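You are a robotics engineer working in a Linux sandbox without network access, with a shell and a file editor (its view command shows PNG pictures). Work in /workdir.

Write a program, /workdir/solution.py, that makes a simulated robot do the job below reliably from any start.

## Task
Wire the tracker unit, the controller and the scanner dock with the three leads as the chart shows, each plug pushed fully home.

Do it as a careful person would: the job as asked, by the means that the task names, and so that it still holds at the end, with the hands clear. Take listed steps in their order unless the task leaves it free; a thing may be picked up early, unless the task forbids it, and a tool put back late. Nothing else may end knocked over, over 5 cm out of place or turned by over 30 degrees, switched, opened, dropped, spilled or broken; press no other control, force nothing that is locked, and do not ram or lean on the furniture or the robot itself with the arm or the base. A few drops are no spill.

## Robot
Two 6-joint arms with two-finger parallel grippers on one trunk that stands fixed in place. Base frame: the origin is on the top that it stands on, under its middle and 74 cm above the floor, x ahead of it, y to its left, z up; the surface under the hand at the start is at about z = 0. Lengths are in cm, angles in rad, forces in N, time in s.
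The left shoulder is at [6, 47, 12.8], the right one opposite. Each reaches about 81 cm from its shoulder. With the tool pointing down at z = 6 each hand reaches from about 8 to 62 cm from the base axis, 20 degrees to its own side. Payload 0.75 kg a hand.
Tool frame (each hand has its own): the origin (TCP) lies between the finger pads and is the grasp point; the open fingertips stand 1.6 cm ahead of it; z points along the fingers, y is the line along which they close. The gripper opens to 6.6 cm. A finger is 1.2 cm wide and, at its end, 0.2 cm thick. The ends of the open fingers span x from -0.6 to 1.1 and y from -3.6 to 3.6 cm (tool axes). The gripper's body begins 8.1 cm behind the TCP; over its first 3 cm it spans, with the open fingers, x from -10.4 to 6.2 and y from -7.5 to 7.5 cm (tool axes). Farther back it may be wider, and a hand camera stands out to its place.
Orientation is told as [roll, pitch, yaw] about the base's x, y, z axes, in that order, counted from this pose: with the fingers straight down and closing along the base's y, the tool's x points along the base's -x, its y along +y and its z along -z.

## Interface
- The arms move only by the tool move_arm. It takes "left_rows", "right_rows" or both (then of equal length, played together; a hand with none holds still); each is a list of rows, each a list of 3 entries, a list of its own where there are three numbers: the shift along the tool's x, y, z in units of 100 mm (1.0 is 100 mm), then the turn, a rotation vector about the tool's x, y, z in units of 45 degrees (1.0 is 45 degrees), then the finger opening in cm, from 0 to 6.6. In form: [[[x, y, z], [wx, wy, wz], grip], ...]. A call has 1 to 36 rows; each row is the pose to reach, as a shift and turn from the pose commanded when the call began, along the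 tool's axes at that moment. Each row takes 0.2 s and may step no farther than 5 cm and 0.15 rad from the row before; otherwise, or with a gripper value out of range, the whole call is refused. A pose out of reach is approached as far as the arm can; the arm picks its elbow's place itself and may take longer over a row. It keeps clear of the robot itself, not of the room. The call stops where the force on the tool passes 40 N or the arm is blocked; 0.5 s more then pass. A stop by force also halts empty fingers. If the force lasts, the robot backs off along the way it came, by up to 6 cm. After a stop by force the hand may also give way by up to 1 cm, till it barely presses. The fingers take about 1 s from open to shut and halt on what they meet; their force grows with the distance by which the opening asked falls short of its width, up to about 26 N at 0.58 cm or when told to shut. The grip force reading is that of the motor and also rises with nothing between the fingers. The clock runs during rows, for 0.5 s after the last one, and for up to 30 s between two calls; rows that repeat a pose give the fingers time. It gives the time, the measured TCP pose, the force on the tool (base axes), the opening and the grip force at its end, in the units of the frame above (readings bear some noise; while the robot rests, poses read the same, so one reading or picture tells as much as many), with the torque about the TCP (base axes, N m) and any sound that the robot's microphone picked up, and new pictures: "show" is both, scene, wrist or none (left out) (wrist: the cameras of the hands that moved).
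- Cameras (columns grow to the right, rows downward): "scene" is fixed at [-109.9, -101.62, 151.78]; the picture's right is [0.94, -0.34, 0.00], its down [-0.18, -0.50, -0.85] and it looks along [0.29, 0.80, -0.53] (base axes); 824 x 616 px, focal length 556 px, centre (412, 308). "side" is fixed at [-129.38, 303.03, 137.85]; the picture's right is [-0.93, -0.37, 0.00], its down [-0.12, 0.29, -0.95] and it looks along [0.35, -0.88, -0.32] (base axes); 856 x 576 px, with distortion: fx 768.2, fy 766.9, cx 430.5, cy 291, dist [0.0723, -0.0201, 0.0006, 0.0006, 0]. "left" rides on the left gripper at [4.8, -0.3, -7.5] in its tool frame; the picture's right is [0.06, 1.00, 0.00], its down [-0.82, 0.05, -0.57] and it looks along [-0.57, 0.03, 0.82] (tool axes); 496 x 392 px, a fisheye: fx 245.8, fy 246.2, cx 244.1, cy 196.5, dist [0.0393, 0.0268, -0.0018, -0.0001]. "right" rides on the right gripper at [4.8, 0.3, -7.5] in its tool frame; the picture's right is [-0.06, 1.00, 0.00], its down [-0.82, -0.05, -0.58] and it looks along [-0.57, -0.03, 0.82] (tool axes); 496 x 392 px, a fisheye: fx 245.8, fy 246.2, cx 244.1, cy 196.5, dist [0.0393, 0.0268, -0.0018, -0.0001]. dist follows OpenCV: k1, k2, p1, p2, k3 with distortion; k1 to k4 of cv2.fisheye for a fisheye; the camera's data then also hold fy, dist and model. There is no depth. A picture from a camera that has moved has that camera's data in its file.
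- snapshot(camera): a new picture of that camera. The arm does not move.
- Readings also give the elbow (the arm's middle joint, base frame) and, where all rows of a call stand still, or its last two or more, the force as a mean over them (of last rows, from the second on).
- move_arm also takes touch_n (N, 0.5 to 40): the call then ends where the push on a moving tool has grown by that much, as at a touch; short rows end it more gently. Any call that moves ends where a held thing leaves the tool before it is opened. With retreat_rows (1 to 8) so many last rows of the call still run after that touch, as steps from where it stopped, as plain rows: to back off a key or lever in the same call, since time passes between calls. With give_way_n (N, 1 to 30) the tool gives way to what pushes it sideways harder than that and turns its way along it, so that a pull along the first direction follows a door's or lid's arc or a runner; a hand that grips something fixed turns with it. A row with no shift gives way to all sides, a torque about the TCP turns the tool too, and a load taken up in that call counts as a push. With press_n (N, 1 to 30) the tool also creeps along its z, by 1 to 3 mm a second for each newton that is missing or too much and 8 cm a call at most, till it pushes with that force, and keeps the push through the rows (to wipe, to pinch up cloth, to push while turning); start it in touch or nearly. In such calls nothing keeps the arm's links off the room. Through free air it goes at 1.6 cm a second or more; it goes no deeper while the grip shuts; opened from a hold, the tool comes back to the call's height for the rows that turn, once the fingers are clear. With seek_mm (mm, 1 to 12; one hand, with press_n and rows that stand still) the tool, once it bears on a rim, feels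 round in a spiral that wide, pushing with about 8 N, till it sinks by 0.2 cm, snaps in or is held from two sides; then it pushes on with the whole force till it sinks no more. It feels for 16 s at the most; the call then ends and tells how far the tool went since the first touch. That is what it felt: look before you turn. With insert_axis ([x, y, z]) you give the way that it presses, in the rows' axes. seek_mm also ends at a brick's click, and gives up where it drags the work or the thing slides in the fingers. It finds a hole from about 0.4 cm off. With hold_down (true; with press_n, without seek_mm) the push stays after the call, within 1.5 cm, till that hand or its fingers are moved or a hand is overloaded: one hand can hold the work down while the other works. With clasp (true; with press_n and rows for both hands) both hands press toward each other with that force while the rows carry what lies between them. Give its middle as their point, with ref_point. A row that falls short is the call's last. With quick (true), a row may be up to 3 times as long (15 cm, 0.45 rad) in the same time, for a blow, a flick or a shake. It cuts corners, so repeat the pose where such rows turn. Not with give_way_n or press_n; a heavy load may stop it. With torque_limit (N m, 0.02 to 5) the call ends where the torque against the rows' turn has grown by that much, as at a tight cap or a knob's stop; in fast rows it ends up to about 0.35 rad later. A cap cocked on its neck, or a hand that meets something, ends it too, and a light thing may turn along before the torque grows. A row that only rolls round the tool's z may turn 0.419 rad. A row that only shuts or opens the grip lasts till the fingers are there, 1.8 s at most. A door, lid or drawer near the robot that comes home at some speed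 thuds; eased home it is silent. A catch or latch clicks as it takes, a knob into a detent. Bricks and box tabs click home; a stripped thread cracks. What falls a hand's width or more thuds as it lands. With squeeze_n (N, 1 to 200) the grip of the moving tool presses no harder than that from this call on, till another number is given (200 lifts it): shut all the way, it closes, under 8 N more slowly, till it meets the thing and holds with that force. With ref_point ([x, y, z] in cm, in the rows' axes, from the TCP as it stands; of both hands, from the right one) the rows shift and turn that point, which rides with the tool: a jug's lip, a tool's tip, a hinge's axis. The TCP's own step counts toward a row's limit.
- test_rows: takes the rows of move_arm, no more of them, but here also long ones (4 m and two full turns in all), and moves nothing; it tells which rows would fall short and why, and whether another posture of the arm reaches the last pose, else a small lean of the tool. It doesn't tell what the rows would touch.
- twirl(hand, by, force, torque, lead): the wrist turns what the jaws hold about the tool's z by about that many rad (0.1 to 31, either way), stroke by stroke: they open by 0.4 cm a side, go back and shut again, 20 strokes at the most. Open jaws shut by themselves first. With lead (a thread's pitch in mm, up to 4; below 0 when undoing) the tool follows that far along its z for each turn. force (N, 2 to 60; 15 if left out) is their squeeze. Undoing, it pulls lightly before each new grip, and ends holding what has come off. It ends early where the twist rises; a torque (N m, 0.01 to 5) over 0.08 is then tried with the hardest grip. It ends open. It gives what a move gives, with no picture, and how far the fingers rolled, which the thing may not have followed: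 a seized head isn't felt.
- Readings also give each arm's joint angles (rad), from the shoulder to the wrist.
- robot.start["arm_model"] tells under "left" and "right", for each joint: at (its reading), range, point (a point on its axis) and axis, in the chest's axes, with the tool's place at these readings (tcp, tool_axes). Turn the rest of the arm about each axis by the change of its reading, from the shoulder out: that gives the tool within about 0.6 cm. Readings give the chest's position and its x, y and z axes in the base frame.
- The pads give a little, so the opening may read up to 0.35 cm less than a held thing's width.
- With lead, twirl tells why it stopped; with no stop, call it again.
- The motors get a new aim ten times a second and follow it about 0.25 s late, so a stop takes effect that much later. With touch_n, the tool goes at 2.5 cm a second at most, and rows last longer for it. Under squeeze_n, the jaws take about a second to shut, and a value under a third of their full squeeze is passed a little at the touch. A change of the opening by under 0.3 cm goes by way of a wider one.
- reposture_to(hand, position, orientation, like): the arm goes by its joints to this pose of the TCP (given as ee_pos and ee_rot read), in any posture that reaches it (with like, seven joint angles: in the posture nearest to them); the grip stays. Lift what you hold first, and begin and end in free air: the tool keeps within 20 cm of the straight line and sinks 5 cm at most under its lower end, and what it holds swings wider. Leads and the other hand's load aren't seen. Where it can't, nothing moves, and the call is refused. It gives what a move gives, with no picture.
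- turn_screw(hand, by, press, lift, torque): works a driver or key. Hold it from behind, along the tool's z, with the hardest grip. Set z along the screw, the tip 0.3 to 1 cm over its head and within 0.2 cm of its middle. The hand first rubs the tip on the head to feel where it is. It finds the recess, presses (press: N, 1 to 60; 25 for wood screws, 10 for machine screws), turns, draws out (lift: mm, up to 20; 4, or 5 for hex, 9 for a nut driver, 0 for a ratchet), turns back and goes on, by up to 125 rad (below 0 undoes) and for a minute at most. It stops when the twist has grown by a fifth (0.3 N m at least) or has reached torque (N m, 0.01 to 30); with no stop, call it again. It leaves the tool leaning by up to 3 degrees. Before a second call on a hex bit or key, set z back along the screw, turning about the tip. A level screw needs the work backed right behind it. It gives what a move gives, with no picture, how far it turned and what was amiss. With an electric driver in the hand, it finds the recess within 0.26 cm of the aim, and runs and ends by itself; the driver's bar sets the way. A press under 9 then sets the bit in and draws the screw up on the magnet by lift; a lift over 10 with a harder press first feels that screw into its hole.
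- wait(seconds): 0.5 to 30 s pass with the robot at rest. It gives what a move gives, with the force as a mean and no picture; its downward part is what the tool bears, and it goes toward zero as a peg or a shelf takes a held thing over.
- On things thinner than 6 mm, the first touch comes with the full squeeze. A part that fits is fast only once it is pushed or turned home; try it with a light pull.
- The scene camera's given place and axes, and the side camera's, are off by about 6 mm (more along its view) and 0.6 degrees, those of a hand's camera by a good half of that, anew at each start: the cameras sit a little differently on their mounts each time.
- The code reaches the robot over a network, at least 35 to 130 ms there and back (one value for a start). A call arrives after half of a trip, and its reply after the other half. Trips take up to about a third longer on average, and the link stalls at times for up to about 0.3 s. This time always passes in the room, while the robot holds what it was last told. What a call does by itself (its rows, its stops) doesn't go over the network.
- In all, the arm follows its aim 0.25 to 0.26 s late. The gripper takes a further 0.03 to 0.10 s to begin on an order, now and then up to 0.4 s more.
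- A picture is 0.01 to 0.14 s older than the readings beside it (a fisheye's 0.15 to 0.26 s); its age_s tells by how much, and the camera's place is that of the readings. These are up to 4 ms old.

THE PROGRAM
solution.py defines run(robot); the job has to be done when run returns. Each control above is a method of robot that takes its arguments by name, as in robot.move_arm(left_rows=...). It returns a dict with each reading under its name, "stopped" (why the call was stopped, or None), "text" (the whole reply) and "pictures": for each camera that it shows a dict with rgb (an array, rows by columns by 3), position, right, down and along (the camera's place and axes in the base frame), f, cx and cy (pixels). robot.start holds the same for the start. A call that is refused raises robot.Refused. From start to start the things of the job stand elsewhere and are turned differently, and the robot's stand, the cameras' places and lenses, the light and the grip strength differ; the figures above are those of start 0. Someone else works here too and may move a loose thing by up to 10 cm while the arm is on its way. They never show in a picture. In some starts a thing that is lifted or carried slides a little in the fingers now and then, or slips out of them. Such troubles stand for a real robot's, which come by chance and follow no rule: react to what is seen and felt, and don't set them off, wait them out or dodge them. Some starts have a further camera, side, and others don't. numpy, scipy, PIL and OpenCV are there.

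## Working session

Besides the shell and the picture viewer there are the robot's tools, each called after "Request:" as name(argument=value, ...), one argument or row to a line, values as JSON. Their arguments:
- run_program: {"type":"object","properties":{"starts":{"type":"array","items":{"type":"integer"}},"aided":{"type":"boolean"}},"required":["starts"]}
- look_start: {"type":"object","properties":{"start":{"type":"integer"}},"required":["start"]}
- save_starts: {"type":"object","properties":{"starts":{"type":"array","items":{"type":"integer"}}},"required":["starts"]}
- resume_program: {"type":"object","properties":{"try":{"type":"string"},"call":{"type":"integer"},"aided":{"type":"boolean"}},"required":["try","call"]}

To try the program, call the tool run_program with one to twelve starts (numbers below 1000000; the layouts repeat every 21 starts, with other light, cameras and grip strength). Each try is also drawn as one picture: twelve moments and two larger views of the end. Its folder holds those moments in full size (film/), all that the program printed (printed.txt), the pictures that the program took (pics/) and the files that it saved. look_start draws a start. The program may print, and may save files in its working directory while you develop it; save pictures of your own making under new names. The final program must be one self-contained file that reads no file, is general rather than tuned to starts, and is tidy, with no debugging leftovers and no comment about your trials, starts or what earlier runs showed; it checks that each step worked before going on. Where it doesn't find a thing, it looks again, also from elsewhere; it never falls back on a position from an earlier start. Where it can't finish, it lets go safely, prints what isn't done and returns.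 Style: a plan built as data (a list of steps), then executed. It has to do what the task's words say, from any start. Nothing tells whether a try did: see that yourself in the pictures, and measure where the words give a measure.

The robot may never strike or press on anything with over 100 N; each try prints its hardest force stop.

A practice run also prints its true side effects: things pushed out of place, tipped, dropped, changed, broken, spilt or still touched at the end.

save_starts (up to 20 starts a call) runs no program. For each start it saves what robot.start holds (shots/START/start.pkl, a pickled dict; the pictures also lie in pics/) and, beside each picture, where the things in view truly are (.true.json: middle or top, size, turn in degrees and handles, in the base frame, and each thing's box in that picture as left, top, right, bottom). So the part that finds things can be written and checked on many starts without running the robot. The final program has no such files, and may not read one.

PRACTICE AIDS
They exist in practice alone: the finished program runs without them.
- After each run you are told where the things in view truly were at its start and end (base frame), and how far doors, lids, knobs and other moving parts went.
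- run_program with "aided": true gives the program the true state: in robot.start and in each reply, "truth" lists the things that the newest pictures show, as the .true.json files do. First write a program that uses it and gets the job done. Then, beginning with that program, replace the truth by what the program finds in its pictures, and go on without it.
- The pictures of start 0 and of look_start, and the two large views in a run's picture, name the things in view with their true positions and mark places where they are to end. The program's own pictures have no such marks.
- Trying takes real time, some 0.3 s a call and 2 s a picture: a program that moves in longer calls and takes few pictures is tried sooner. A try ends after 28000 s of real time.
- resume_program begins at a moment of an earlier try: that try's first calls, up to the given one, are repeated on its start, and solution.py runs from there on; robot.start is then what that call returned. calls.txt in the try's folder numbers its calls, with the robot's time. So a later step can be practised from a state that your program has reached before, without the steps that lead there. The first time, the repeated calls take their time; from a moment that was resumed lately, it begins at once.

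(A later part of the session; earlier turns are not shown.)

```bash
cd /workdir; ls; ls runs; wc -l src/*.py; cat mk.sh; cat tr.sh
```

```text
__pycache__
ba.py
ba2.py
lib.py
mk.sh
mont.py
old
pics
plugs.py
runs
shape.py
shape2.py
sheet.py
shots
solution.py
src
start0
t1.py
t10.py
t11.py
t12.py
t13.py
t2.py
t3.py
t4.py
t5.py
t6.py
t7.py
t8.py
t9.py
tr.sh
vis.py
002_start1
003_start1
003_start4
004_start1
005_start1
006_start1
007_start5
008_start5
009_start5
010_start5
011_start5
012_start5
013_start0
013_start10
013_start11
013_start12
013_start15
013_start16
013_start18
013_start2
013_start3
013_start6
013_start7
013_start9
014_start5
014_start7
015_start5
016_start11
016_start12
016_start5
016_start7
017_start12
018_start12
019_start0
019_start1
019_start10
019_start12
019_start2
019_start3
019_start4
019_start6
019_start8
019_start9
  477 src/a_base.py
   59 src/b_chart.py
  146 src/b_plug.py
  201 src/c_hand.py
  551 src/d_job.py
   68 src/dbg.py
   49 src/exp1.py
   24 src/exp2.py
   33 src/exp3.py
   58 src/exp4.py
   67 src/exp5.py
   30 src/exp6.py
   25 src/exp7.py
   17 src/exp8.py
 1805 total
cat src/a_base.py src/b_plug.py src/b_chart.py src/c_hand.py src/d_job.py > solution.py
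if [ "$1" != clean ]; then cat src/dbg.py >> solution.py; fi
if [ -n "$2" ]; then cat src/$2.py >> solution.py; fi
python3 -m py_compile solution.py
# sh tr.sh run [pattern of section]  : brief trace, or the full section for a socket
if [ -z "$2" ]; then grep -v "push\|held q\|  plug \|centre True" runs/$1/trace.txt | cut -c1-170; else awk -v p="$2" '/=====/{on=index($0,p)} on' runs/$1/trace.txt | cut -c1-190; fi
```

```bash
cd /workdir; cat src/a_base.py; cat src/dbg.py
```

```text
from collections import deque, namedtuple
from functools import lru_cache
from itertools import combinations, islice, product

import cv2
import numpy as np
from scipy.ndimage import map_coordinates
from scipy.optimize import linear_sum_assignment
from scipy.spatial.transform import Rotation

# Lengths are in cm and angles in rad. Poses are 4 x 4 matrices. Units, sockets and plugs have
# their x along the way of insertion and their z up.

UNITS = {  # width, depth, spacing of the sockets, sockets from left to right with their kind
    "tracker unit": (16.0, 12.0, 7.5, (("SYNC", "jack"), ("DATA", "usb"))),
    "controller": (30.0, 15.0, 7.0, (("NETWORK", "usb"), ("CAMERA", "usb"),
                                     ("LAMP", "barrel"), ("SENSOR", "barrel"))),
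    "scanner dock": (16.0, 12.0, 7.5, (("POWER", "barrel"), ("TRIGGER", "jack"))),
}
UNIT_HEIGHT = 10.0
SOCKET_HEIGHT = 5.0
BEZEL = 2.6
HOLES = {"jack": (0.36, 0.36), "barrel": (0.32, 0.32), "usb": (0.665, 0.465)}  # half sizes

# The outline of a shut finger in the tool's axes, as the hand camera sees it.
TIP_REAR, TIP_FRONT = np.array([0.82, 0.04, 1.64]), np.array([-0.145, -0.02, 1.48])
ROOT_FRONT, ROOT_REAR = np.array([-2.86, 0.75, -5.99]), np.array([1.92, 2.58, -3.98])
FINGER_OUTLINE = np.array([
    ROOT_REAR, TIP_REAR, TIP_FRONT, ROOT_FRONT, [-2.4, 0.8, -9.0], [1.95, 2.45, -8.5],
    [1.95, 2.35, -7.15], [1.86, 2.45, -6.0], [2.27, 2.47, -5.75], [2.44, 2.42, -4.55],
    [2.42, 2.0, -4.35]])
WIDE_OPEN = 6.6
SAFE_HEIGHT = 14.0
PLAY = np.array([0.0055, 0.009, 0.0075, 0.002, 0.0025, 0.0035])  # dead band of each joint
STIFFNESS = np.array([68.0, 220.0, 220.0, 65.0, 160.0, 16.0]) * 100  # of each joint, N cm / rad
FINGERS_DOWN = np.diag([-1.0, 1.0, -1.0])


class Trouble(Exception):
    """A step has not worked."""


# ---------------------------------------------------------------------------------- geometry

def pose(position=(0, 0, 0), rotation=None):
    T = np.eye(4)
    T[:3, 3] = position
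    if rotation is not None:
        T[:3, :3] = rotation
    return T


def euler(roll, pitch, yaw):
    return Rotation.from_euler("xyz", [roll, pitch, yaw]).as_matrix()


def tool_pose(position, roll=0.0, pitch=0.0, yaw=0.0):
    return pose(position, euler(roll, pitch, yaw) @ FINGERS_DOWN)


def flat_pose(x, y, yaw, z=0.0):
    return pose((x, y, z), euler(0, 0, yaw))


def inverse(T):
    return pose(-T[:3, :3].T @ T[:3, 3], T[:3, :3].T)


def place(T, points):
    return np.asarray(points, float) @ T[:3, :3].T + T[:3, 3]


def nudged(T, twist):
    """T shifted by twist[:3] and turned about its own origin by twist[3:], in the outer axes."""
    twist = np.asarray(twist, float)
    return pose(T[:3, 3] + twist[:3], cv2.Rodrigues(twist[3:])[0] @ T[:3, :3])


def shifted(T, shift):
    return pose(T[:3, 3] + shift, T[:3, :3])


def twist_between(A, B):
    turn = Rotation.from_matrix(B[:3, :3] @ A[:3, :3].T).as_rotvec()
    return np.r_[B[:3, 3] - A[:3, 3], turn]


def apart(A, B):
    """One measure for how far poses differ in place and in turn."""
    return np.sqrt(np.sum(((A - B) * [14, 14, 14, 1]) ** 2, (-2, -1)))


def distance(A, B):
    """How far two poses lie apart over the table."""
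    return np.linalg.norm(A[:2, 3] - B[:2, 3])


def line(A, B, step, turn=0.1):
    """Evenly spaced poses after A up to B."""
    twist = twist_between(A, B)
    count = int(max(np.linalg.norm(twist[:3]) / step, np.linalg.norm(twist[3:]) / turn)) + 1
    return [nudged(A, twist * k / count) for k in range(1, count + 1)]


def lean_of(T):
    """Roll, pitch and yaw of a tool's pose."""
    return Rotation.from_matrix(T[:3, :3] @ FINGERS_DOWN).as_euler("xyz")


def heading(T):
    return np.arctan2(T[1, 0], T[0, 0])


def wrapped(angle):
    return (angle + np.pi) % (2 * np.pi) - np.pi


def unit_vectors(v):
    return v / (np.linalg.norm(v, axis=-1, keepdims=True) + 1e-12)


def robust_fit(residuals, x, prior, scale, rounds=3):
    """Gauss-Newton with a Cauchy loss on residuals(x) and a plain square loss on prior(x)."""
    x = np.array(x, float)

    def stacked(v):
        return np.r_[residuals(v), prior(v)]

    for _ in range(rounds):
        r = stacked(x)
        J = np.stack([(stacked(x + step) - r) / 1e-5 for step in 1e-5 * np.eye(len(x))], 1)
        weight = 1 / np.sqrt(1 + (r / scale) ** 2)
        weight[len(r) - len(prior(x)):] = 1
        x -= np.linalg.lstsq(J * weight[:, None], r * weight, rcond=None)[0]
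    return x


# ---------------------------------------------------------------------------------- pictures

class View:
    """A fisheye picture of a hand camera, with the pose of the tool when it was taken."""

    def __init__(self, picture, read, gap):
        self.rgb = np.ascontiguousarray(picture["rgb"])
        self.smooth = cv2.GaussianBlur(self.rgb.astype(np.float32), (0, 0), 0.5)
        self.focal = np.array([picture["f"], picture["fy"]], float)
        self.centre = np.array([picture["cx"], picture["cy"]], float)
        self.dist = np.array(picture["dist"], float)
        axes = np.array([picture["right"], picture["down"], picture["along"]], float).T
        camera = pose(picture["position"], Rotation.from_matrix(axes).as_matrix())
        self.mount = inverse(read) @ camera
        self.read, self.tool, self.gap = read, read, gap
        self.hidden = None

    @property
    def camera(self):
        return self.tool @ self.mount

    def _stretch(self, angle):
        a, k = np.minimum(angle ** 2, 2.5), self.dist
        return 1 + a * (k[0] + a * (k[1] + a * (k[2] + a * k[3])))

    def project(self, points, camera=None):
        camera = self.camera if camera is None else camera
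        q = (np.asarray(points, float) - camera[:3, 3]) @ camera[:3, :3]
        r = np.hypot(q[..., 0], q[..., 1]) + 1e-12
        angle = np.arctan2(r, q[..., 2])
        return q[..., :2] * (angle * self._stretch(angle) / r)[..., None] * self.focal + self.centre

    def rays(self, pixels):
        m = (np.asarray(pixels, float) - self.centre) / self.focal
        angle = r = np.linalg.norm(m, axis=-1) + 1e-12
        for _ in range(12):
            angle = r / self._stretch(angle)
        local = np.concatenate([m * (np.sin(angle) / r)[..., None], np.cos(angle)[..., None]], -1)
        return local @ self.camera[:3, :3].T

    def at_height(self, pixels, z):
        rays, origin = self.rays(pixels), self.camera[:3, 3]
        return origin + rays * ((z - origin[2]) / np.minimum(rays[..., 2], -0.02))[..., None]

    def mask_fingers(self):
        """Marks the pixels that show the fingers or lie outside the lens' circle."""
        mask = np.zeros(self.rgb.shape[:2], np.uint8)
        steps = np.linspace(0, 1, 8, endpoint=False)[:, None, None]
        outline = FINGER_OUTLINE + steps * (np.roll(FINGER_OUTLINE, -1, 0) - FINGER_OUTLINE)
        outline = outline.transpose(1, 0, 2).reshape(-1, 3) + [0, self.gap / 2, 0]
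        for side in (1, -1):
            pixels = self.project(outline * [1, side, 1], self.mount)
            cv2.fillPoly(mask, [np.round(pixels).astype(np.int32)], 1)
        rows, columns = np.indices(mask.shape)
        mask[np.hypot(columns - self.centre[0], rows - self.centre[1]) > 280] = 1
        self.hidden = cv2.dilate(mask, np.ones((7, 7), np.uint8)) > 0

    def shows(self, pixels, hidden=None):
        hidden = self.hidden if hidden is None else hidden
        limit = np.array(hidden.shape[::-1]) - 1
        spot = np.clip(np.round(pixels), 0, limit).astype(int)
        inside = np.all((pixels > 3) & (pixels < limit - 3), -1)
        return inside & ~hidden[spot[..., 1], spot[..., 0]]


def sample(image, pixels):
    return map_coordinates(image, [pixels[..., 1], pixels[..., 0]], order=1, mode="nearest")


def trace_edges(image, pixels, normals, reach):
    """The places near the pixels where the image falls fastest along the normals, and how fast."""
    offsets = np.arange(-reach - 1, reach + 1.01, 0.5)
    line = pixels[:, None] + normals[:, None] * offsets[:, None]
    sideways = (normals[:, ::-1] * [1, -1])[:, None]
    profile = sum(sample(image, line + k * sideways) for k in (-1, 0, 1)) / 3
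    fall, offsets = profile[:, :-2] - profile[:, 2:], offsets[1:-1]
    best = np.clip(np.argmax(fall * np.exp(-0.5 * (offsets / reach) ** 2), 1), 1, len(offsets) - 2)
    before, peak, after = (fall[np.arange(len(best)), best + k] for k in (-1, 0, 1))
    fine = np.clip(0.5 * (before - after) / np.minimum(before - 2 * peak + after, -1e-6), -1, 1)
    return pixels + normals * (offsets[best] + 0.5 * fine)[:, None], peak


def image_normals(view, points, tangents, outward, camera=None):
    """The pixels of points on edges, and the edges' normals in the picture, turned outward."""
    pixels = view.project(points, camera)
    along = unit_vectors(view.project(points + 0.01 * tangents, camera) - pixels)
    normals = along[:, ::-1] * [1, -1]
    away = view.project(points + 0.01 * outward, camera) - pixels
    return pixels, normals * np.where(np.sum(normals * away, 1) < 0, -1, 1)[:, None]


def calibrate_mount(views):
    """The camera's true pose on its hand, from the outline of the fingers."""
    parts = ((ROOT_REAR, TIP_REAR, np.linspace(0.3, 0.96, 14), (0, 1, 0)),
             (TIP_REAR, TIP_FRONT, (0.25, 0.5, 0.75), (0, -1, 0)),
             (TIP_FRONT, ROOT_FRONT, np.linspace(0.03, 0.75, 14), (0, -1, 0)))
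    edge = np.array([(a + (b - a) * t, b - a, out) for a, b, ts, out in parts for t in ts])
    edge[:, 0, 1] += views[0].gap / 2
    points, tangents, outward = np.r_[edge, edge * [1, -1, 1]].transpose(1, 0, 2)
    view, lights = views[0], np.minimum([v.smooth.max(2) for v in views], 130)
    darkness, brightest = -lights.mean(0), lights.max(0)
    _, normals = image_normals(view, points, tangents, outward, view.mount)
    shifts = np.array(list(product(*(np.arange(-span, span + 0.01, 0.1) for span in (0.9, 0.9, 1.4)))))
    pixels = view.project(points - shifts[:, None], view.mount)
    contrast = sample(brightest, pixels + 3 * normals) - sample(brightest, pixels - 3 * normals)
    x = np.r_[shifts[np.argmax(contrast.sum(1))], 0, 0, 0]
    for reach in (5, 3, 2, 2):
        pixels, normals = image_normals(view, points, tangents, outward, nudged(view.mount, x))
        found, strength = trace_edges(darkness, pixels, normals, reach)

        def residuals(v):
            off = view.project(points, nudged(view.mount, v)) - found
            return np.sum(off * normals, 1)[strength > 4] / 0.3

        x = robust_fit(residuals, x, lambda v: v / [0.5, 0.5, 0.8, 0.004, 0.004, 0.004], reach / 2)
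    return nudged(view.mount, x)


# ------------------------------------------------------------------------------------- units

def socket_offsets(unit):
    _, _, spacing, sockets = UNITS[unit]
    return spacing * ((len(sockets) - 1) / 2 - np.arange(len(sockets)))


def face_edges(unit):
    """Points on the edges of a unit's face: x, y, z, the way to the darker side, a weight."""
    width, _, _, sockets = UNITS[unit]
    rows = [(0.12, y, 0.19, 0, 1, 0.5) for y in np.linspace(-0.46, 0.46, int(1.5 * width)) * width]

    def rectangle(y, a, b, steps, way):
        for t in steps:
            for s in (1, -1):
                rows.append((0, y + s * a, SOCKET_HEIGHT + t * b, s * way, 0, 1))
                rows.append((0, y + t * a, SOCKET_HEIGHT + s * b, 0, s * way, 1))

    for y, (_, kind) in zip(socket_offsets(unit), sockets):
        rectangle(y, BEZEL / 2, BEZEL / 2, np.linspace(-0.8, 0.8, 7), 1)
        a, b = HOLES[kind]
        if kind == "usb":
            rectangle(y, a, b, (-0.5, 0, 0.5), -1)
        else:
            rows += [(0, y + a * np.cos(t), SOCKET_HEIGHT + b * np.sin(t), -np.cos(t), -np.sin(t), 1)
                     for t in np.arange(8) * np.pi / 4]
    return np.array(rows, float)


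FACE_EDGES = {unit: face_edges(unit) for unit in UNITS}


def find_bezels(view):
    """The light squares with a dark hole: (pixel, whether the hole is round)."""
    gray = view.smooth.min(2)
    groups = []
    for level in range(30, 240, 7):
        contours, tree = cv2.findContours((gray > level).astype(np.uint8), cv2.RETR_CCOMP,
                                          cv2.CHAIN_APPROX_NONE)
        for i, contour in enumerate(contours):
            area = cv2.contourArea(contour)
            if tree[0, i, 3] >= 0 or tree[0, i, 2] < 0 or not 80 < area < 9000:
                continue
            hole = max((contours[j] for j in np.flatnonzero(tree[0, :, 3] == i)), key=cv2.contourArea)
            share = cv2.contourArea(hole) / area
            hull = cv2.convexHull(contour)
            quad = cv2.approxPolyDP(hull, 0.05 * cv2.arcLength(hull, True), True)
            middle = hole[:, 0].mean(0)
            if (0.02 < share < 0.4 and area > 0.92 * cv2.contourArea(hull) and len(quad) == 4
                    and cv2.contourArea(quad) > 0.82 * area
                    and np.linalg.norm(middle - quad[:, 0].mean(0)) < 0.12 * np.sqrt(area)):
                group = next((g for g in groups if np.linalg.norm(g[0][0] - middle) < 4), None)
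                if group is None:
                    groups.append(group := [])
                group.append((middle, share < 0.185))
    return [group[len(group) // 2] for group in groups if len(group) > 1]


def bezels_by_unit(view):
    """The bezels in a picture, sorted by the colour around them: (place, pixel, round hole)."""
    marks = {unit: [] for unit in UNITS}
    for pixel, is_round in find_bezels(view):
        spot = view.at_height(pixel, SOCKET_HEIGHT)
        below = view.project(spot + [[0, y, z] for y in (-1, 0, 1) for z in (-2.2, -2.8)])
        bezel = view.project(spot + [[0, y, z] for y in (-0.95, 0.95) for z in (-0.5, 0, 0.5)])
        red, green = (np.median(sample(view.smooth[..., c], below)) for c in range(2))
        light = np.median(sample(view.smooth[..., 1], bezel))
        if green < 0.75 * light and spot[0] < 45:
            unit = ("tracker unit" if red > 1.8 * green + 10 else
                    "controller" if green > 0.365 * light else "scanner dock")
            marks[unit].append((spot, pixel, is_round))
    return marks


def match_unit(unit, marks):
    """The unit's pose, as one picture has it, if that shows a bezel for each of its sockets."""
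    offsets, kinds = socket_offsets(unit), [kind != "usb" for _, kind in UNITS[unit][3]]
    for row in combinations(sorted(marks, key=lambda mark: -mark[0][1]), len(offsets)):
        spots = np.array([spot[:2] for spot, _, _ in row])
        steps = -np.diff(spots, axis=0) / UNITS[unit][2]
        across = steps.mean(0)
        if (np.abs(steps - across).max() < 0.2 and 0.72 < across[1] < 1.3 and abs(across[0]) < 0.6
                and sum(mark[2] != kind for mark, kind in zip(row, kinds)) < len(kinds) / 2):
            pairs = [((0, y, SOCKET_HEIGHT), mark[1]) for y, mark in zip(offsets, row)]
            return (*spots.mean(0), np.arctan2(-across[0], across[1])), pairs
    return None


class Bench:
    """Where the three units stand, and where a hand truly is among them."""

    def __init__(self):
        self.units = {}
        self.plugged = {}  # socket: colour of the plug in it

    def socket(self, name):
        for unit, (_, _, _, sockets) in UNITS.items():
            for y, (label, _) in zip(socket_offsets(unit), sockets):
                if label == name:
                    return self.units[unit] @ pose((0, y, SOCKET_HEIGHT))

    def clearance(self, poses, points):
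        """The least distance from the units and their plugs to points that ride on these poses;
        below zero inside them."""
        world = np.concatenate([place(T, points) for T in poses])
        boxes = [(self.socket(name), (-2.7, 0, 0), (2.7, 0.9, 0.9)) for name in self.plugged]
        for unit, (width, depth, _, _) in UNITS.items():
            boxes.append((self.units[unit], (depth / 2, 0, 0), (depth / 2, width / 2, UNIT_HEIGHT)))
        out = np.array([np.abs(place(inverse(T), world) - middle) - half for T, middle, half in boxes])
        return np.min(np.linalg.norm(np.maximum(out, 0), axis=2) + np.minimum(out.max(2), 0))

    def survey(self, views_by_hand):
        """Finds the units, and the true tool pose of each view, from all the views together."""
        views = [view for group in views_by_hand for view in group]
        for view in views:
            view.tool = view.read
        marks = [bezels_by_unit(view) for view in views]
        guesses, pairs = [], []
        for unit in UNITS:
            matches = [(view, match_unit(unit, own[unit])) for view, own in zip(views, marks)]
            matches = [(view, *match) for view, match in matches if match]
            if not matches:
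                raise Trouble(f"the {unit} is not found")
            guesses.append(np.median([guess for _, guess, _ in matches], 0))
            pairs += [(unit, point, view, pixel) for view, _, row in matches for point, pixel in row]

        def unpack(x):
            self.units = {unit: flat_pose(*x[3 * k:3 * k + 3]) for k, unit in enumerate(UNITS)}
            for view, error in zip(views, x[9:].reshape(-1, 6)):
                view.tool = nudged(view.read, error)

        def prior(x):
            rows, ends = [], np.cumsum([len(group) for group in views_by_hand])[:-1]
            for own in np.split(x[9:].reshape(-1, 6), ends):
                rows += [own / ([0.8] * 3 + [0.1] * 3), np.diff(own, axis=0) / ([0.3] * 3 + [0.015] * 3)]
            return np.concatenate(rows).ravel()

        def misses(v):
            unpack(v)
            return np.ravel([view.project(place(self.units[unit], point)) - pixel
                             for unit, point, view, pixel in pairs])

        def misfits(v):
            unpack(v)
            return np.concatenate([self._misfit(view, own) for view, own in zip(views, edges)])

        x = robust_fit(misses, np.r_[np.ravel(guesses), np.zeros(6 * len(views))], prior, 10, rounds=5)
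        for scale in (3, 1):
            unpack(x)
            pairs = [(unit, (0, y, SOCKET_HEIGHT), view, pixel)
                     for view, own in zip(views, marks) for unit in UNITS for _, pixel, _ in own[unit]
                     for y in socket_offsets(unit)
                     if np.linalg.norm(view.at_height(pixel, SOCKET_HEIGHT)
                                       - place(self.units[unit], (0, y, SOCKET_HEIGHT))) < 2.5]
            x = robust_fit(misses, x, prior, scale)
        for reach in (4, 3, 2):
            unpack(x)
            edges = [self._match_edges(view, reach) for view in views]
            x = robust_fit(misfits, x, prior, reach / 2)
        agreeing = np.concatenate([own[0] for own in edges])[np.abs(misfits(x)) < 2]
        for k, unit in enumerate(UNITS):
            if np.sum(agreeing == k) < 0.9 * len(FACE_EDGES[unit]) or np.abs(prior(x)).max() > 4:
                raise Trouble(f"the {unit} is not seen clearly")

    def _face_points(self):
        return np.concatenate([place(self.units[unit], FACE_EDGES[unit][:, :3]) for unit in UNITS])

    def _visible_edges(self, view, hidden=None):
        table = np.concatenate(list(FACE_EDGES.values()))
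        owner = np.concatenate([[k] * len(FACE_EDGES[unit]) for k, unit in enumerate(UNITS)])
        turn = np.array([self.units[unit][:3, :3] for unit in UNITS])[owner]
        darker = np.einsum("nij,nj->ni", turn[:, :, 1:], table[:, 3:5])
        points = self._face_points()
        pixels, normals = image_normals(view, points, np.cross(darker, turn[:, :, 0]), darker)
        sight = points - view.camera[:3, 3]
        distance = np.linalg.norm(sight, axis=1)
        facing = np.sum(sight * turn[:, :, 0], 1) / distance
        keep = np.flatnonzero(view.shows(pixels, hidden) & (facing > 0.3) & (distance < 90 * facing))
        return owner[keep], keep, pixels[keep], normals[keep], table[keep, 5]

    def _match_edges(self, view, reach, hidden=None):
        owner, index, pixels, normals, weight = self._visible_edges(view, hidden)
        found, strength = trace_edges(view.smooth.min(2), pixels, normals, reach)
        return [column[strength > 5] for column in (owner, index, found, normals, weight)]

    def _misfit(self, view, edges):
        _, index, found, normals, weight = edges
        return np.sum((view.project(self._face_points()[index]) - found) * normals, 1) * weight / 0.25

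    def locate(self, view, spread, hidden=None):
        """Corrects view.tool by the units in the picture; returns how many edge points agree."""
        guess, x = view.tool, np.zeros(6)
        _, _, pixels, normals, weight = self._visible_edges(view, hidden)
        if len(pixels) < 15:
            return 0
        gray = view.smooth.min(2)
        shifts = np.stack(np.meshgrid(*[np.arange(-14, 15.0)] * 2), -1).reshape(-1, 1, 2)
        fall = sample(gray, pixels + shifts - 1.5 * normals) - sample(gray, pixels + shifts + 1.5 * normals)
        score = np.clip(fall, -25, 25) @ weight * np.exp(-np.sum(shifts[:, 0] ** 2, 1) / 1500)
        goal, points = pixels + shifts[np.argmax(score)], self._face_points()[self._visible_edges(view, hidden)[1]]

        def misses(v):
            view.tool = nudged(guess, v)
            return np.ravel(view.project(points) - goal) / 5

        x = robust_fit(misses, x, lambda v: v / spread, 10)
        for reach in (5, 3, 2, 2):
            view.tool = nudged(guess, x)
            edges = self._match_edges(view, reach, hidden)

            def misfits(v):
                view.tool = nudged(guess, v)
                return self._misfit(view, edges)

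            x = robust_fit(misfits, x, lambda v: v / spread, reach / 2)
        good = int(np.sum(np.abs(misfits(x)) < 2.5))
        if good < max(15, 0.4 * len(pixels)) or np.abs(x / spread).max() > 5:
            view.tool = guess
            return 0
        return good




import pickle, time, functools, traceback
np.set_printoptions(precision=2, suppress=True, linewidth=200)
def show(T): return np.r_[T[:3,3],np.degrees(Rotation.from_matrix(T[:3,:3]).as_euler('xyz'))]
def showt(T): return np.r_[T[:3,3],np.degrees(lean_of(T))]
def deg(t): return np.r_[t[:3],np.degrees(t[3:])]
TR=open('trace.txt','w'); LOG=[]; VIEWS={}; JOB=[]
def ncall(): return len(LOG)
def tr(*a): print('%4d'%ncall(),*a,file=TR,flush=True)
class Logged:
    def __init__(s, robot): s.r=robot; s.start=robot.start; s.Refused=robot.Refused; s.last=robot.start
    def __getattr__(s, n):
        f=getattr(s.r,n)
        def g(**k):
            try: r=f(**k)
            except s.r.Refused as e:
                LOG.append((n,k,str(e))); tr('REFUSED',n,e); raise
            LOG.append((n,k,{a:b for a,b in r.items() if a!='pictures'}))
            if n=='move_arm':
                s.last=r
                if r.get('heard'): tr('   SOUND',r['heard'])
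                if r['stopped']: tr('   STOPPED',r['stopped'])
                for l in r['text'].split('\n'):
                    if 'out of reach' in l: tr('   ',l[:60],'...',l[-90:])
            return r
        return g
def wrap(cls,name,post=None,pre=None):
    f=getattr(cls,name)
    def g(self,*a,**k):
        if pre: pre(self,*a,**k)
        r=f(self,*a,**k)
        if post: post(self,r,*a,**k)
        return r
    setattr(cls,name,g)
def keep(h,v):
    VIEWS[ncall()]=v; v.hand=h.name
wrap(Hand,'snap',keep)
NLOC=[0]
wrap(Bench,'locate',lambda s,r,*a: NLOC.__setitem__(0,r))
QS=[0]; _fp=fit_plug
def fit_plug(*a,**k):
    r=_fp(*a,**k); QS[0]=r[1]; return r
def force(j): 
    l=j.hand.robot.last; return np.array(l.get(j.hand.name+'_mean force',l[j.hand.name+'_ft_force']))
wrap(Job,'survey',lambda j,r: tr('units',[show(T)[[0,1,5]] for T in j.bench.units.values()],[show(h.mount)[:3] for h in j.hands]))
wrap(Job,'read_chart',lambda j,r: tr('wiring',j.wiring))
wrap(Job,'search',lambda j,r,*a: tr('search',a[1:],{n:show(T)[[0,1,5]] for n,T in j.seen.items() if n not in j.bench.plugged}))
wrap(Job,'connect',pre=lambda j,n,*a,**k: tr('===== connect',n,a,k,'t=%.0f'%j.hand.robot.last['time_s']))
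wrap(Job,'check',pre=lambda j,n: tr('===== check',n))
wrap(Job,'let_go',pre=lambda j,n: tr('===== let_go',n,traceback.format_exc().split('\n')[-2]))
wrap(Job,'nearest_plug',lambda j,r,*a: tr('  plug',None if r is None else show(r),'loc',NLOC[0],'tool',showt(j.hand.tool)))
wrap(Job,'choose_grasp',lambda j,g,n,p,*a: tr(' grasp',g.hand.name,showt(g.tool)[3:],'along %.1f open %.1f'%(place(g.tool,PAD)[0],g.opening),None if g.spot is None else show(g.spot)[[0,1,5]]))
wrap(Job,'centre',lambda j,r,n,tool,*a: tr('  centre',r,show(j.seen[n]),'q %.2f'%QS[0],'off',deg(twist_between(j.hand.tool,j.seen[n]@tool)),'F',force(j)))
wrap(Job,'pinch',lambda j,r,*a: tr('  pinch',j.hand.gap))
wrap(Job,'see_held',lambda j,t,n: tr('  held q %.2f loc %d pad'%(QS[0],NLOC[0]),place(inverse(j.hold),PAD),'rot',show(WORKING_GRASP@j.hold)[4:],'tip',t,show(inverse(j.bench.socket(n))@j.seen[n])[4:],'F',force(j),j.hand.gap))
wrap(Job,'push',pre=lambda j,n,st,*a: tr(' push',np.round(a[:2],2),np.array(a[2:])))
wrap(Job,'depth_short',lambda j,r,n: tr('  short',r if r is None else round(r,2),'q %.2f loc %d'%(QS[0],NLOC[0]),show(inverse(j.bench.socket(n))@j.seen[n])))
wrap(Job,'lay_down',lambda j,r,*a: tr('  laid',showt(j.hand.tool),force(j)))
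wrap(Job,'__init__',lambda j,r,*a: JOB.append(j))
_run=run
def run(robot):
    robot=Logged(robot)
    try: _run(robot)
    finally:
        for v in VIEWS.values():
            v.jpg=cv2.imencode('.jpg',v.rgb,[1,97])[1]; v.rgb=v.smooth=v.hidden=None
        pickle.dump((LOG,{k:v.__dict__ for k,v in VIEWS.items()},JOB[0].bench.units),open('log.pkl','wb'))
```

```bash
cd /workdir; cat src/c_hand.py
```

```text
# ------------------------------------------------------------------------------------- hands

def box_points(*spans):
    return np.array(list(product(*(np.linspace(a, b, int((b - a) / 1.5) + 2) for a, b in spans))))


GRIPPER_BODY = np.r_[box_points((-2.7, 2.9), (-7.5, 7.5), (-9, -7.9)),  # the rail
                     box_points((-10.4, -2.7), (-2.6, 2.6), (-11.5, -10.4)),  # the box at the front
                     box_points((3, 6.4), (-1.4, 1.4), (-8, -6.8))]  # the camera


@lru_cache(32)
def hand_points(gap):
    """Points on the fingers and on the lower side of the gripper's body, in the tool's axes."""
    tips, roots = (np.array([(x, y, z) for x, z in np.linspace(rear, front, 3) for y in ys])
                   for rear, front, ys in ((TIP_REAR[::2], TIP_FRONT[::2], (0, 0.25)),
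                                           ((2.8, -8.1), (-3.6, -8.1), (0.5, 3.4))))
    finger = np.linspace(tips, roots, 16).reshape(-1, 3) + [0, gap / 2, 0]
    return np.r_[finger, finger * [1, -1, 1], GRIPPER_BODY]


class Hand:
    """One arm. Poses given to it are true poses: it allows for the error of its readings and
    for the dead band of its joints."""

    def __init__(self, robot, name):
        self.robot, self.name = robot, name
        self.side = 1 if name == "left" else -1
        self.model = robot.start["arm_model"][name]
        self.chest = np.array(robot.start["chest position"], float)
        self.shoulder = np.array(self.model["point"][0][:2]) + self.chest[:2]
        self.rest = tool_pose((24, 38 * self.side, 25))
        self.mount = None
        self.errors = []  # (pose as read, twist from there to the true pose)
        self._take(robot.start)
        self.commanded, self.grip = self.read, WIDE_OPEN
        self.sag = np.zeros(6)  # the middle of each joint's dead band
        self.heard = ""

    def _take(self, reply):
        self.read = tool_pose(reply[self.name + "_ee_pos"], *reply[self.name + "_ee_rot"])
        self.joints = np.delete(reply[self.name + "_joint angles"], 2)
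        self.gap = reply[self.name + "_finger_gap"]

    def kinematics(self, joints):
        """The tool's pose and the Jacobian at these joint angles."""
        model, T, axes, points = self.model, pose(self.chest), [], []
        for j, angle in zip((0, 1, 3, 4, 5, 6), joints):
            axis, point = unit_vectors(np.array(model["axis"][j])), np.array(model["point"][j])
            axes.append(T[:3, :3] @ axis)
            points.append(place(T, point))
            turn = cv2.Rodrigues(axis * (angle - model["at"][j]))[0]
            T = T @ pose(point - turn @ point, turn)
        T = T @ pose(model["tcp"], Rotation.from_matrix(np.transpose(model["tool_axes"])).as_matrix())
        return T, np.r_[np.cross(axes, T[:3, 3] - np.array(points)).T, np.transpose(axes)]

    def joints_for(self, T, joints):
        for _ in range(4):
            now, J = self.kinematics(joints)
            joints = joints + np.clip(np.linalg.lstsq(J, twist_between(now, T), rcond=1e-4)[0], -0.3, 0.3)
        return joints

    def error_at(self, T):
        if not self.errors:
            return np.zeros(6)
        reads, errors = (np.array(column) for column in zip(*self.errors))
        weight = 0.7 ** np.arange(len(reads))[::-1].clip(0, 6) / (apart(reads, T) + 1.5) ** 4
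        return np.average(errors, 0, weight)

    @property
    def tool(self):
        return nudged(self.read, self.error_at(self.read))

    def _rows(self, poses):
        back = self.commanded[:3, :3].T
        twists = [twist_between(self.commanded, T) for T in poses]
        return {self.name + "_rows": [
            [(back @ t[:3] / 10).tolist(), (back @ t[3:] / (np.pi / 4)).tolist(), float(self.grip)]
            for t in twists]}

    def play(self, poses):
        """Runs commanded poses, one to a row. Tells whether all of them were within reach."""
        rows = [T for a, b in zip([self.commanded] + poses, poses) for T in line(a, b, 4.0, 0.13)]
        self.heard, reached = "", True
        while rows:
            part, rows = rows[:36], rows[36:]
            reply = self.robot.move_arm(**self._rows(part))
            self._take(reply)
            self.commanded = part[-1]
            self.heard += str(reply.get("heard", ""))
            reached &= "out of reach" not in reply["text"]
            if "the commanded pose is now the measured one" in reply["text"]:
                self.commanded, self.sag = self.read, np.zeros(6)
            if reply["stopped"]:
                raise Trouble(reply["stopped"])
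        return reached

    def as_read(self, T):
        return nudged(T, -self.error_at(T))

    def reaches(self, poses):
        """Whether the arm could go through these true poses."""
        keep = np.unique(np.linspace(0, len(poses) - 1, 36).round().astype(int))
        try:
            reply = self.robot.test_rows(**self._rows([self.as_read(poses[k]) for k in keep]))
        except self.robot.Refused:
            return False
        return "fall short" not in reply["text"]

    def lead(self):
        """How far each joint's command lies ahead of the joint."""
        J = self.kinematics(self.joints)[1]
        return np.linalg.lstsq(J, twist_between(self.read, self.commanded), rcond=1e-4)[0]

    def move(self, *goals, grip=None, speed=3.0):
        """Goes along straight lines through the goals, speed cm to a row."""
        self.grip = self.grip if grip is None else grip
        goals = [self.read] + [self.as_read(goal) for goal in goals]
        start, joints, commands = self.joints, self.joints, []
        lean = np.clip((self.lead() - self.sag) / PLAY, -1, 1)
        for T in (T for a, b in zip(goals, goals[1:]) for T in line(a, b, speed, 0.11)):
            before, joints = joints, self.joints_for(T, joints)
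            step = joints - before
            lean = np.where(np.abs(step) > 0.0008, np.sign(step), lean)
            commands.append(nudged(T, self.kinematics(joints)[1] @ (self.sag + lean * PLAY)))
        if self.play(commands + commands[-1:] * 2):
            lead = self.lead()
            moved = (np.abs(self.joints - start) > 0.003) & (np.abs(step) > 0.0008)
            sag = np.where(moved, lead - lean * PLAY, np.clip(self.sag, lead - PLAY, lead + PLAY))
            self.sag = np.clip(sag, -0.04, 0.04)
        elif apart(self.read, goals[-1]) > 1.5:
            raise Trouble(f"the {self.name} hand does not reach that far")

    def settle(self, goal, tolerance=0.1, **options):
        """Moves to the goal and corrects until the readings agree with it."""
        for _ in range(3):
            self.move(goal, **options)
            if np.linalg.norm(self.tool[:3, 3] - goal[:3, 3]) < tolerance:
                break

    def radius(self, T):
        return np.linalg.norm(T[:2, 3] - self.shoulder)

    def room(self, T, gap):
        """Roughly how far the hand at this pose stays from the arm's own base and from the trunk."""
        points = place(T, hand_points(gap))
        columns = ((self.shoulder, 11, 9), ((0, 0), 5.5, 4), ((0, 0), 2, np.inf))  # axis, radius, top
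        return min(np.maximum(np.hypot(*(points[:, :2] - axis).T) - radius, points[:, 2] - top).min()
                   for axis, radius, top in columns)

    def swing(self, start, goal):
        """Poses from start to goal that keep away from the arm's base and unwind the wrist."""
        places, angles = np.array([start[:3, 3], goal[:3, 3]]), np.array([lean_of(start), lean_of(goal)])
        radii = np.minimum([self.radius(start), self.radius(goal)], 30)
        count = int(max(np.linalg.norm(places[1] - places[0]) / 2.5, np.ptp(angles, axis=0).max() / 0.1)) + 1
        poses = []
        for share in np.arange(1, count + 1) / count:
            position, least, lean = ((1 - share) * ends[0] + share * ends[1] for ends in (places, radii, angles))
            out = position[:2] - self.shoulder
            position[:2] = self.shoulder + out * max(1, min(least, 22) / np.linalg.norm(out))
            poses.append(tool_pose(position, *lean))
        return poses

    def way_over(self, start, goal, height=SAFE_HEIGHT):
        """Poses up from start, across at a height and down to the goal."""
        a, b = (shifted(T, (0, 0, max(0, height - T[2, 3]))) for T in (start, goal))
        return line(start, a, 2.5) + self.swing(a, b) + line(b, goal, 2.5)

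    def travel(self, goal, grip=WIDE_OPEN):
        self.move(*self.way_over(self.tool, goal), grip=grip)

    def bear(self, goal, force, point):
        """Commands what it takes to push with this force at this point while standing at the goal.
        A fading shake of the joints takes their friction out."""
        T = nudged(goal, -self.error_at(self.read))
        J = self.kinematics(self.joints)[1]
        lead = self.sag + J.T @ np.r_[force, np.cross(point - goal[:3, 3], force)] / STIFFNESS
        shake = [nudged(T, J @ (lead + k * PLAY)) for k in (1.5, -1.3, 1.1, -0.9, 0.7, 0) for _ in range(2)]
        self.play(line(self.commanded, shake[-1], 0.7) + shake + shake[-1:])

    def poise(self, goal):
        """Comes to rest at a goal in free air, and notes the joints' sag there."""
        self.bear(goal, np.zeros(3), goal[:3, 3])
        self.sag = np.clip(0.4 * self.sag + 0.6 * self.lead(), -0.04, 0.04)

    def set_grip(self, grip):
        self.grip = grip
        self.play([self.commanded] * 3)

    def snap(self):
        reply = self.robot.snapshot(camera=self.name)
        view = View(reply["pictures"][self.name], self.read, self.gap)
        if self.mount is not None:
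            view.mount, view.tool = self.mount, self.tool
            view.mask_fingers()
        return view

    def learn(self, view):
        self.errors.append((view.read, twist_between(view.read, view.tool)))
```

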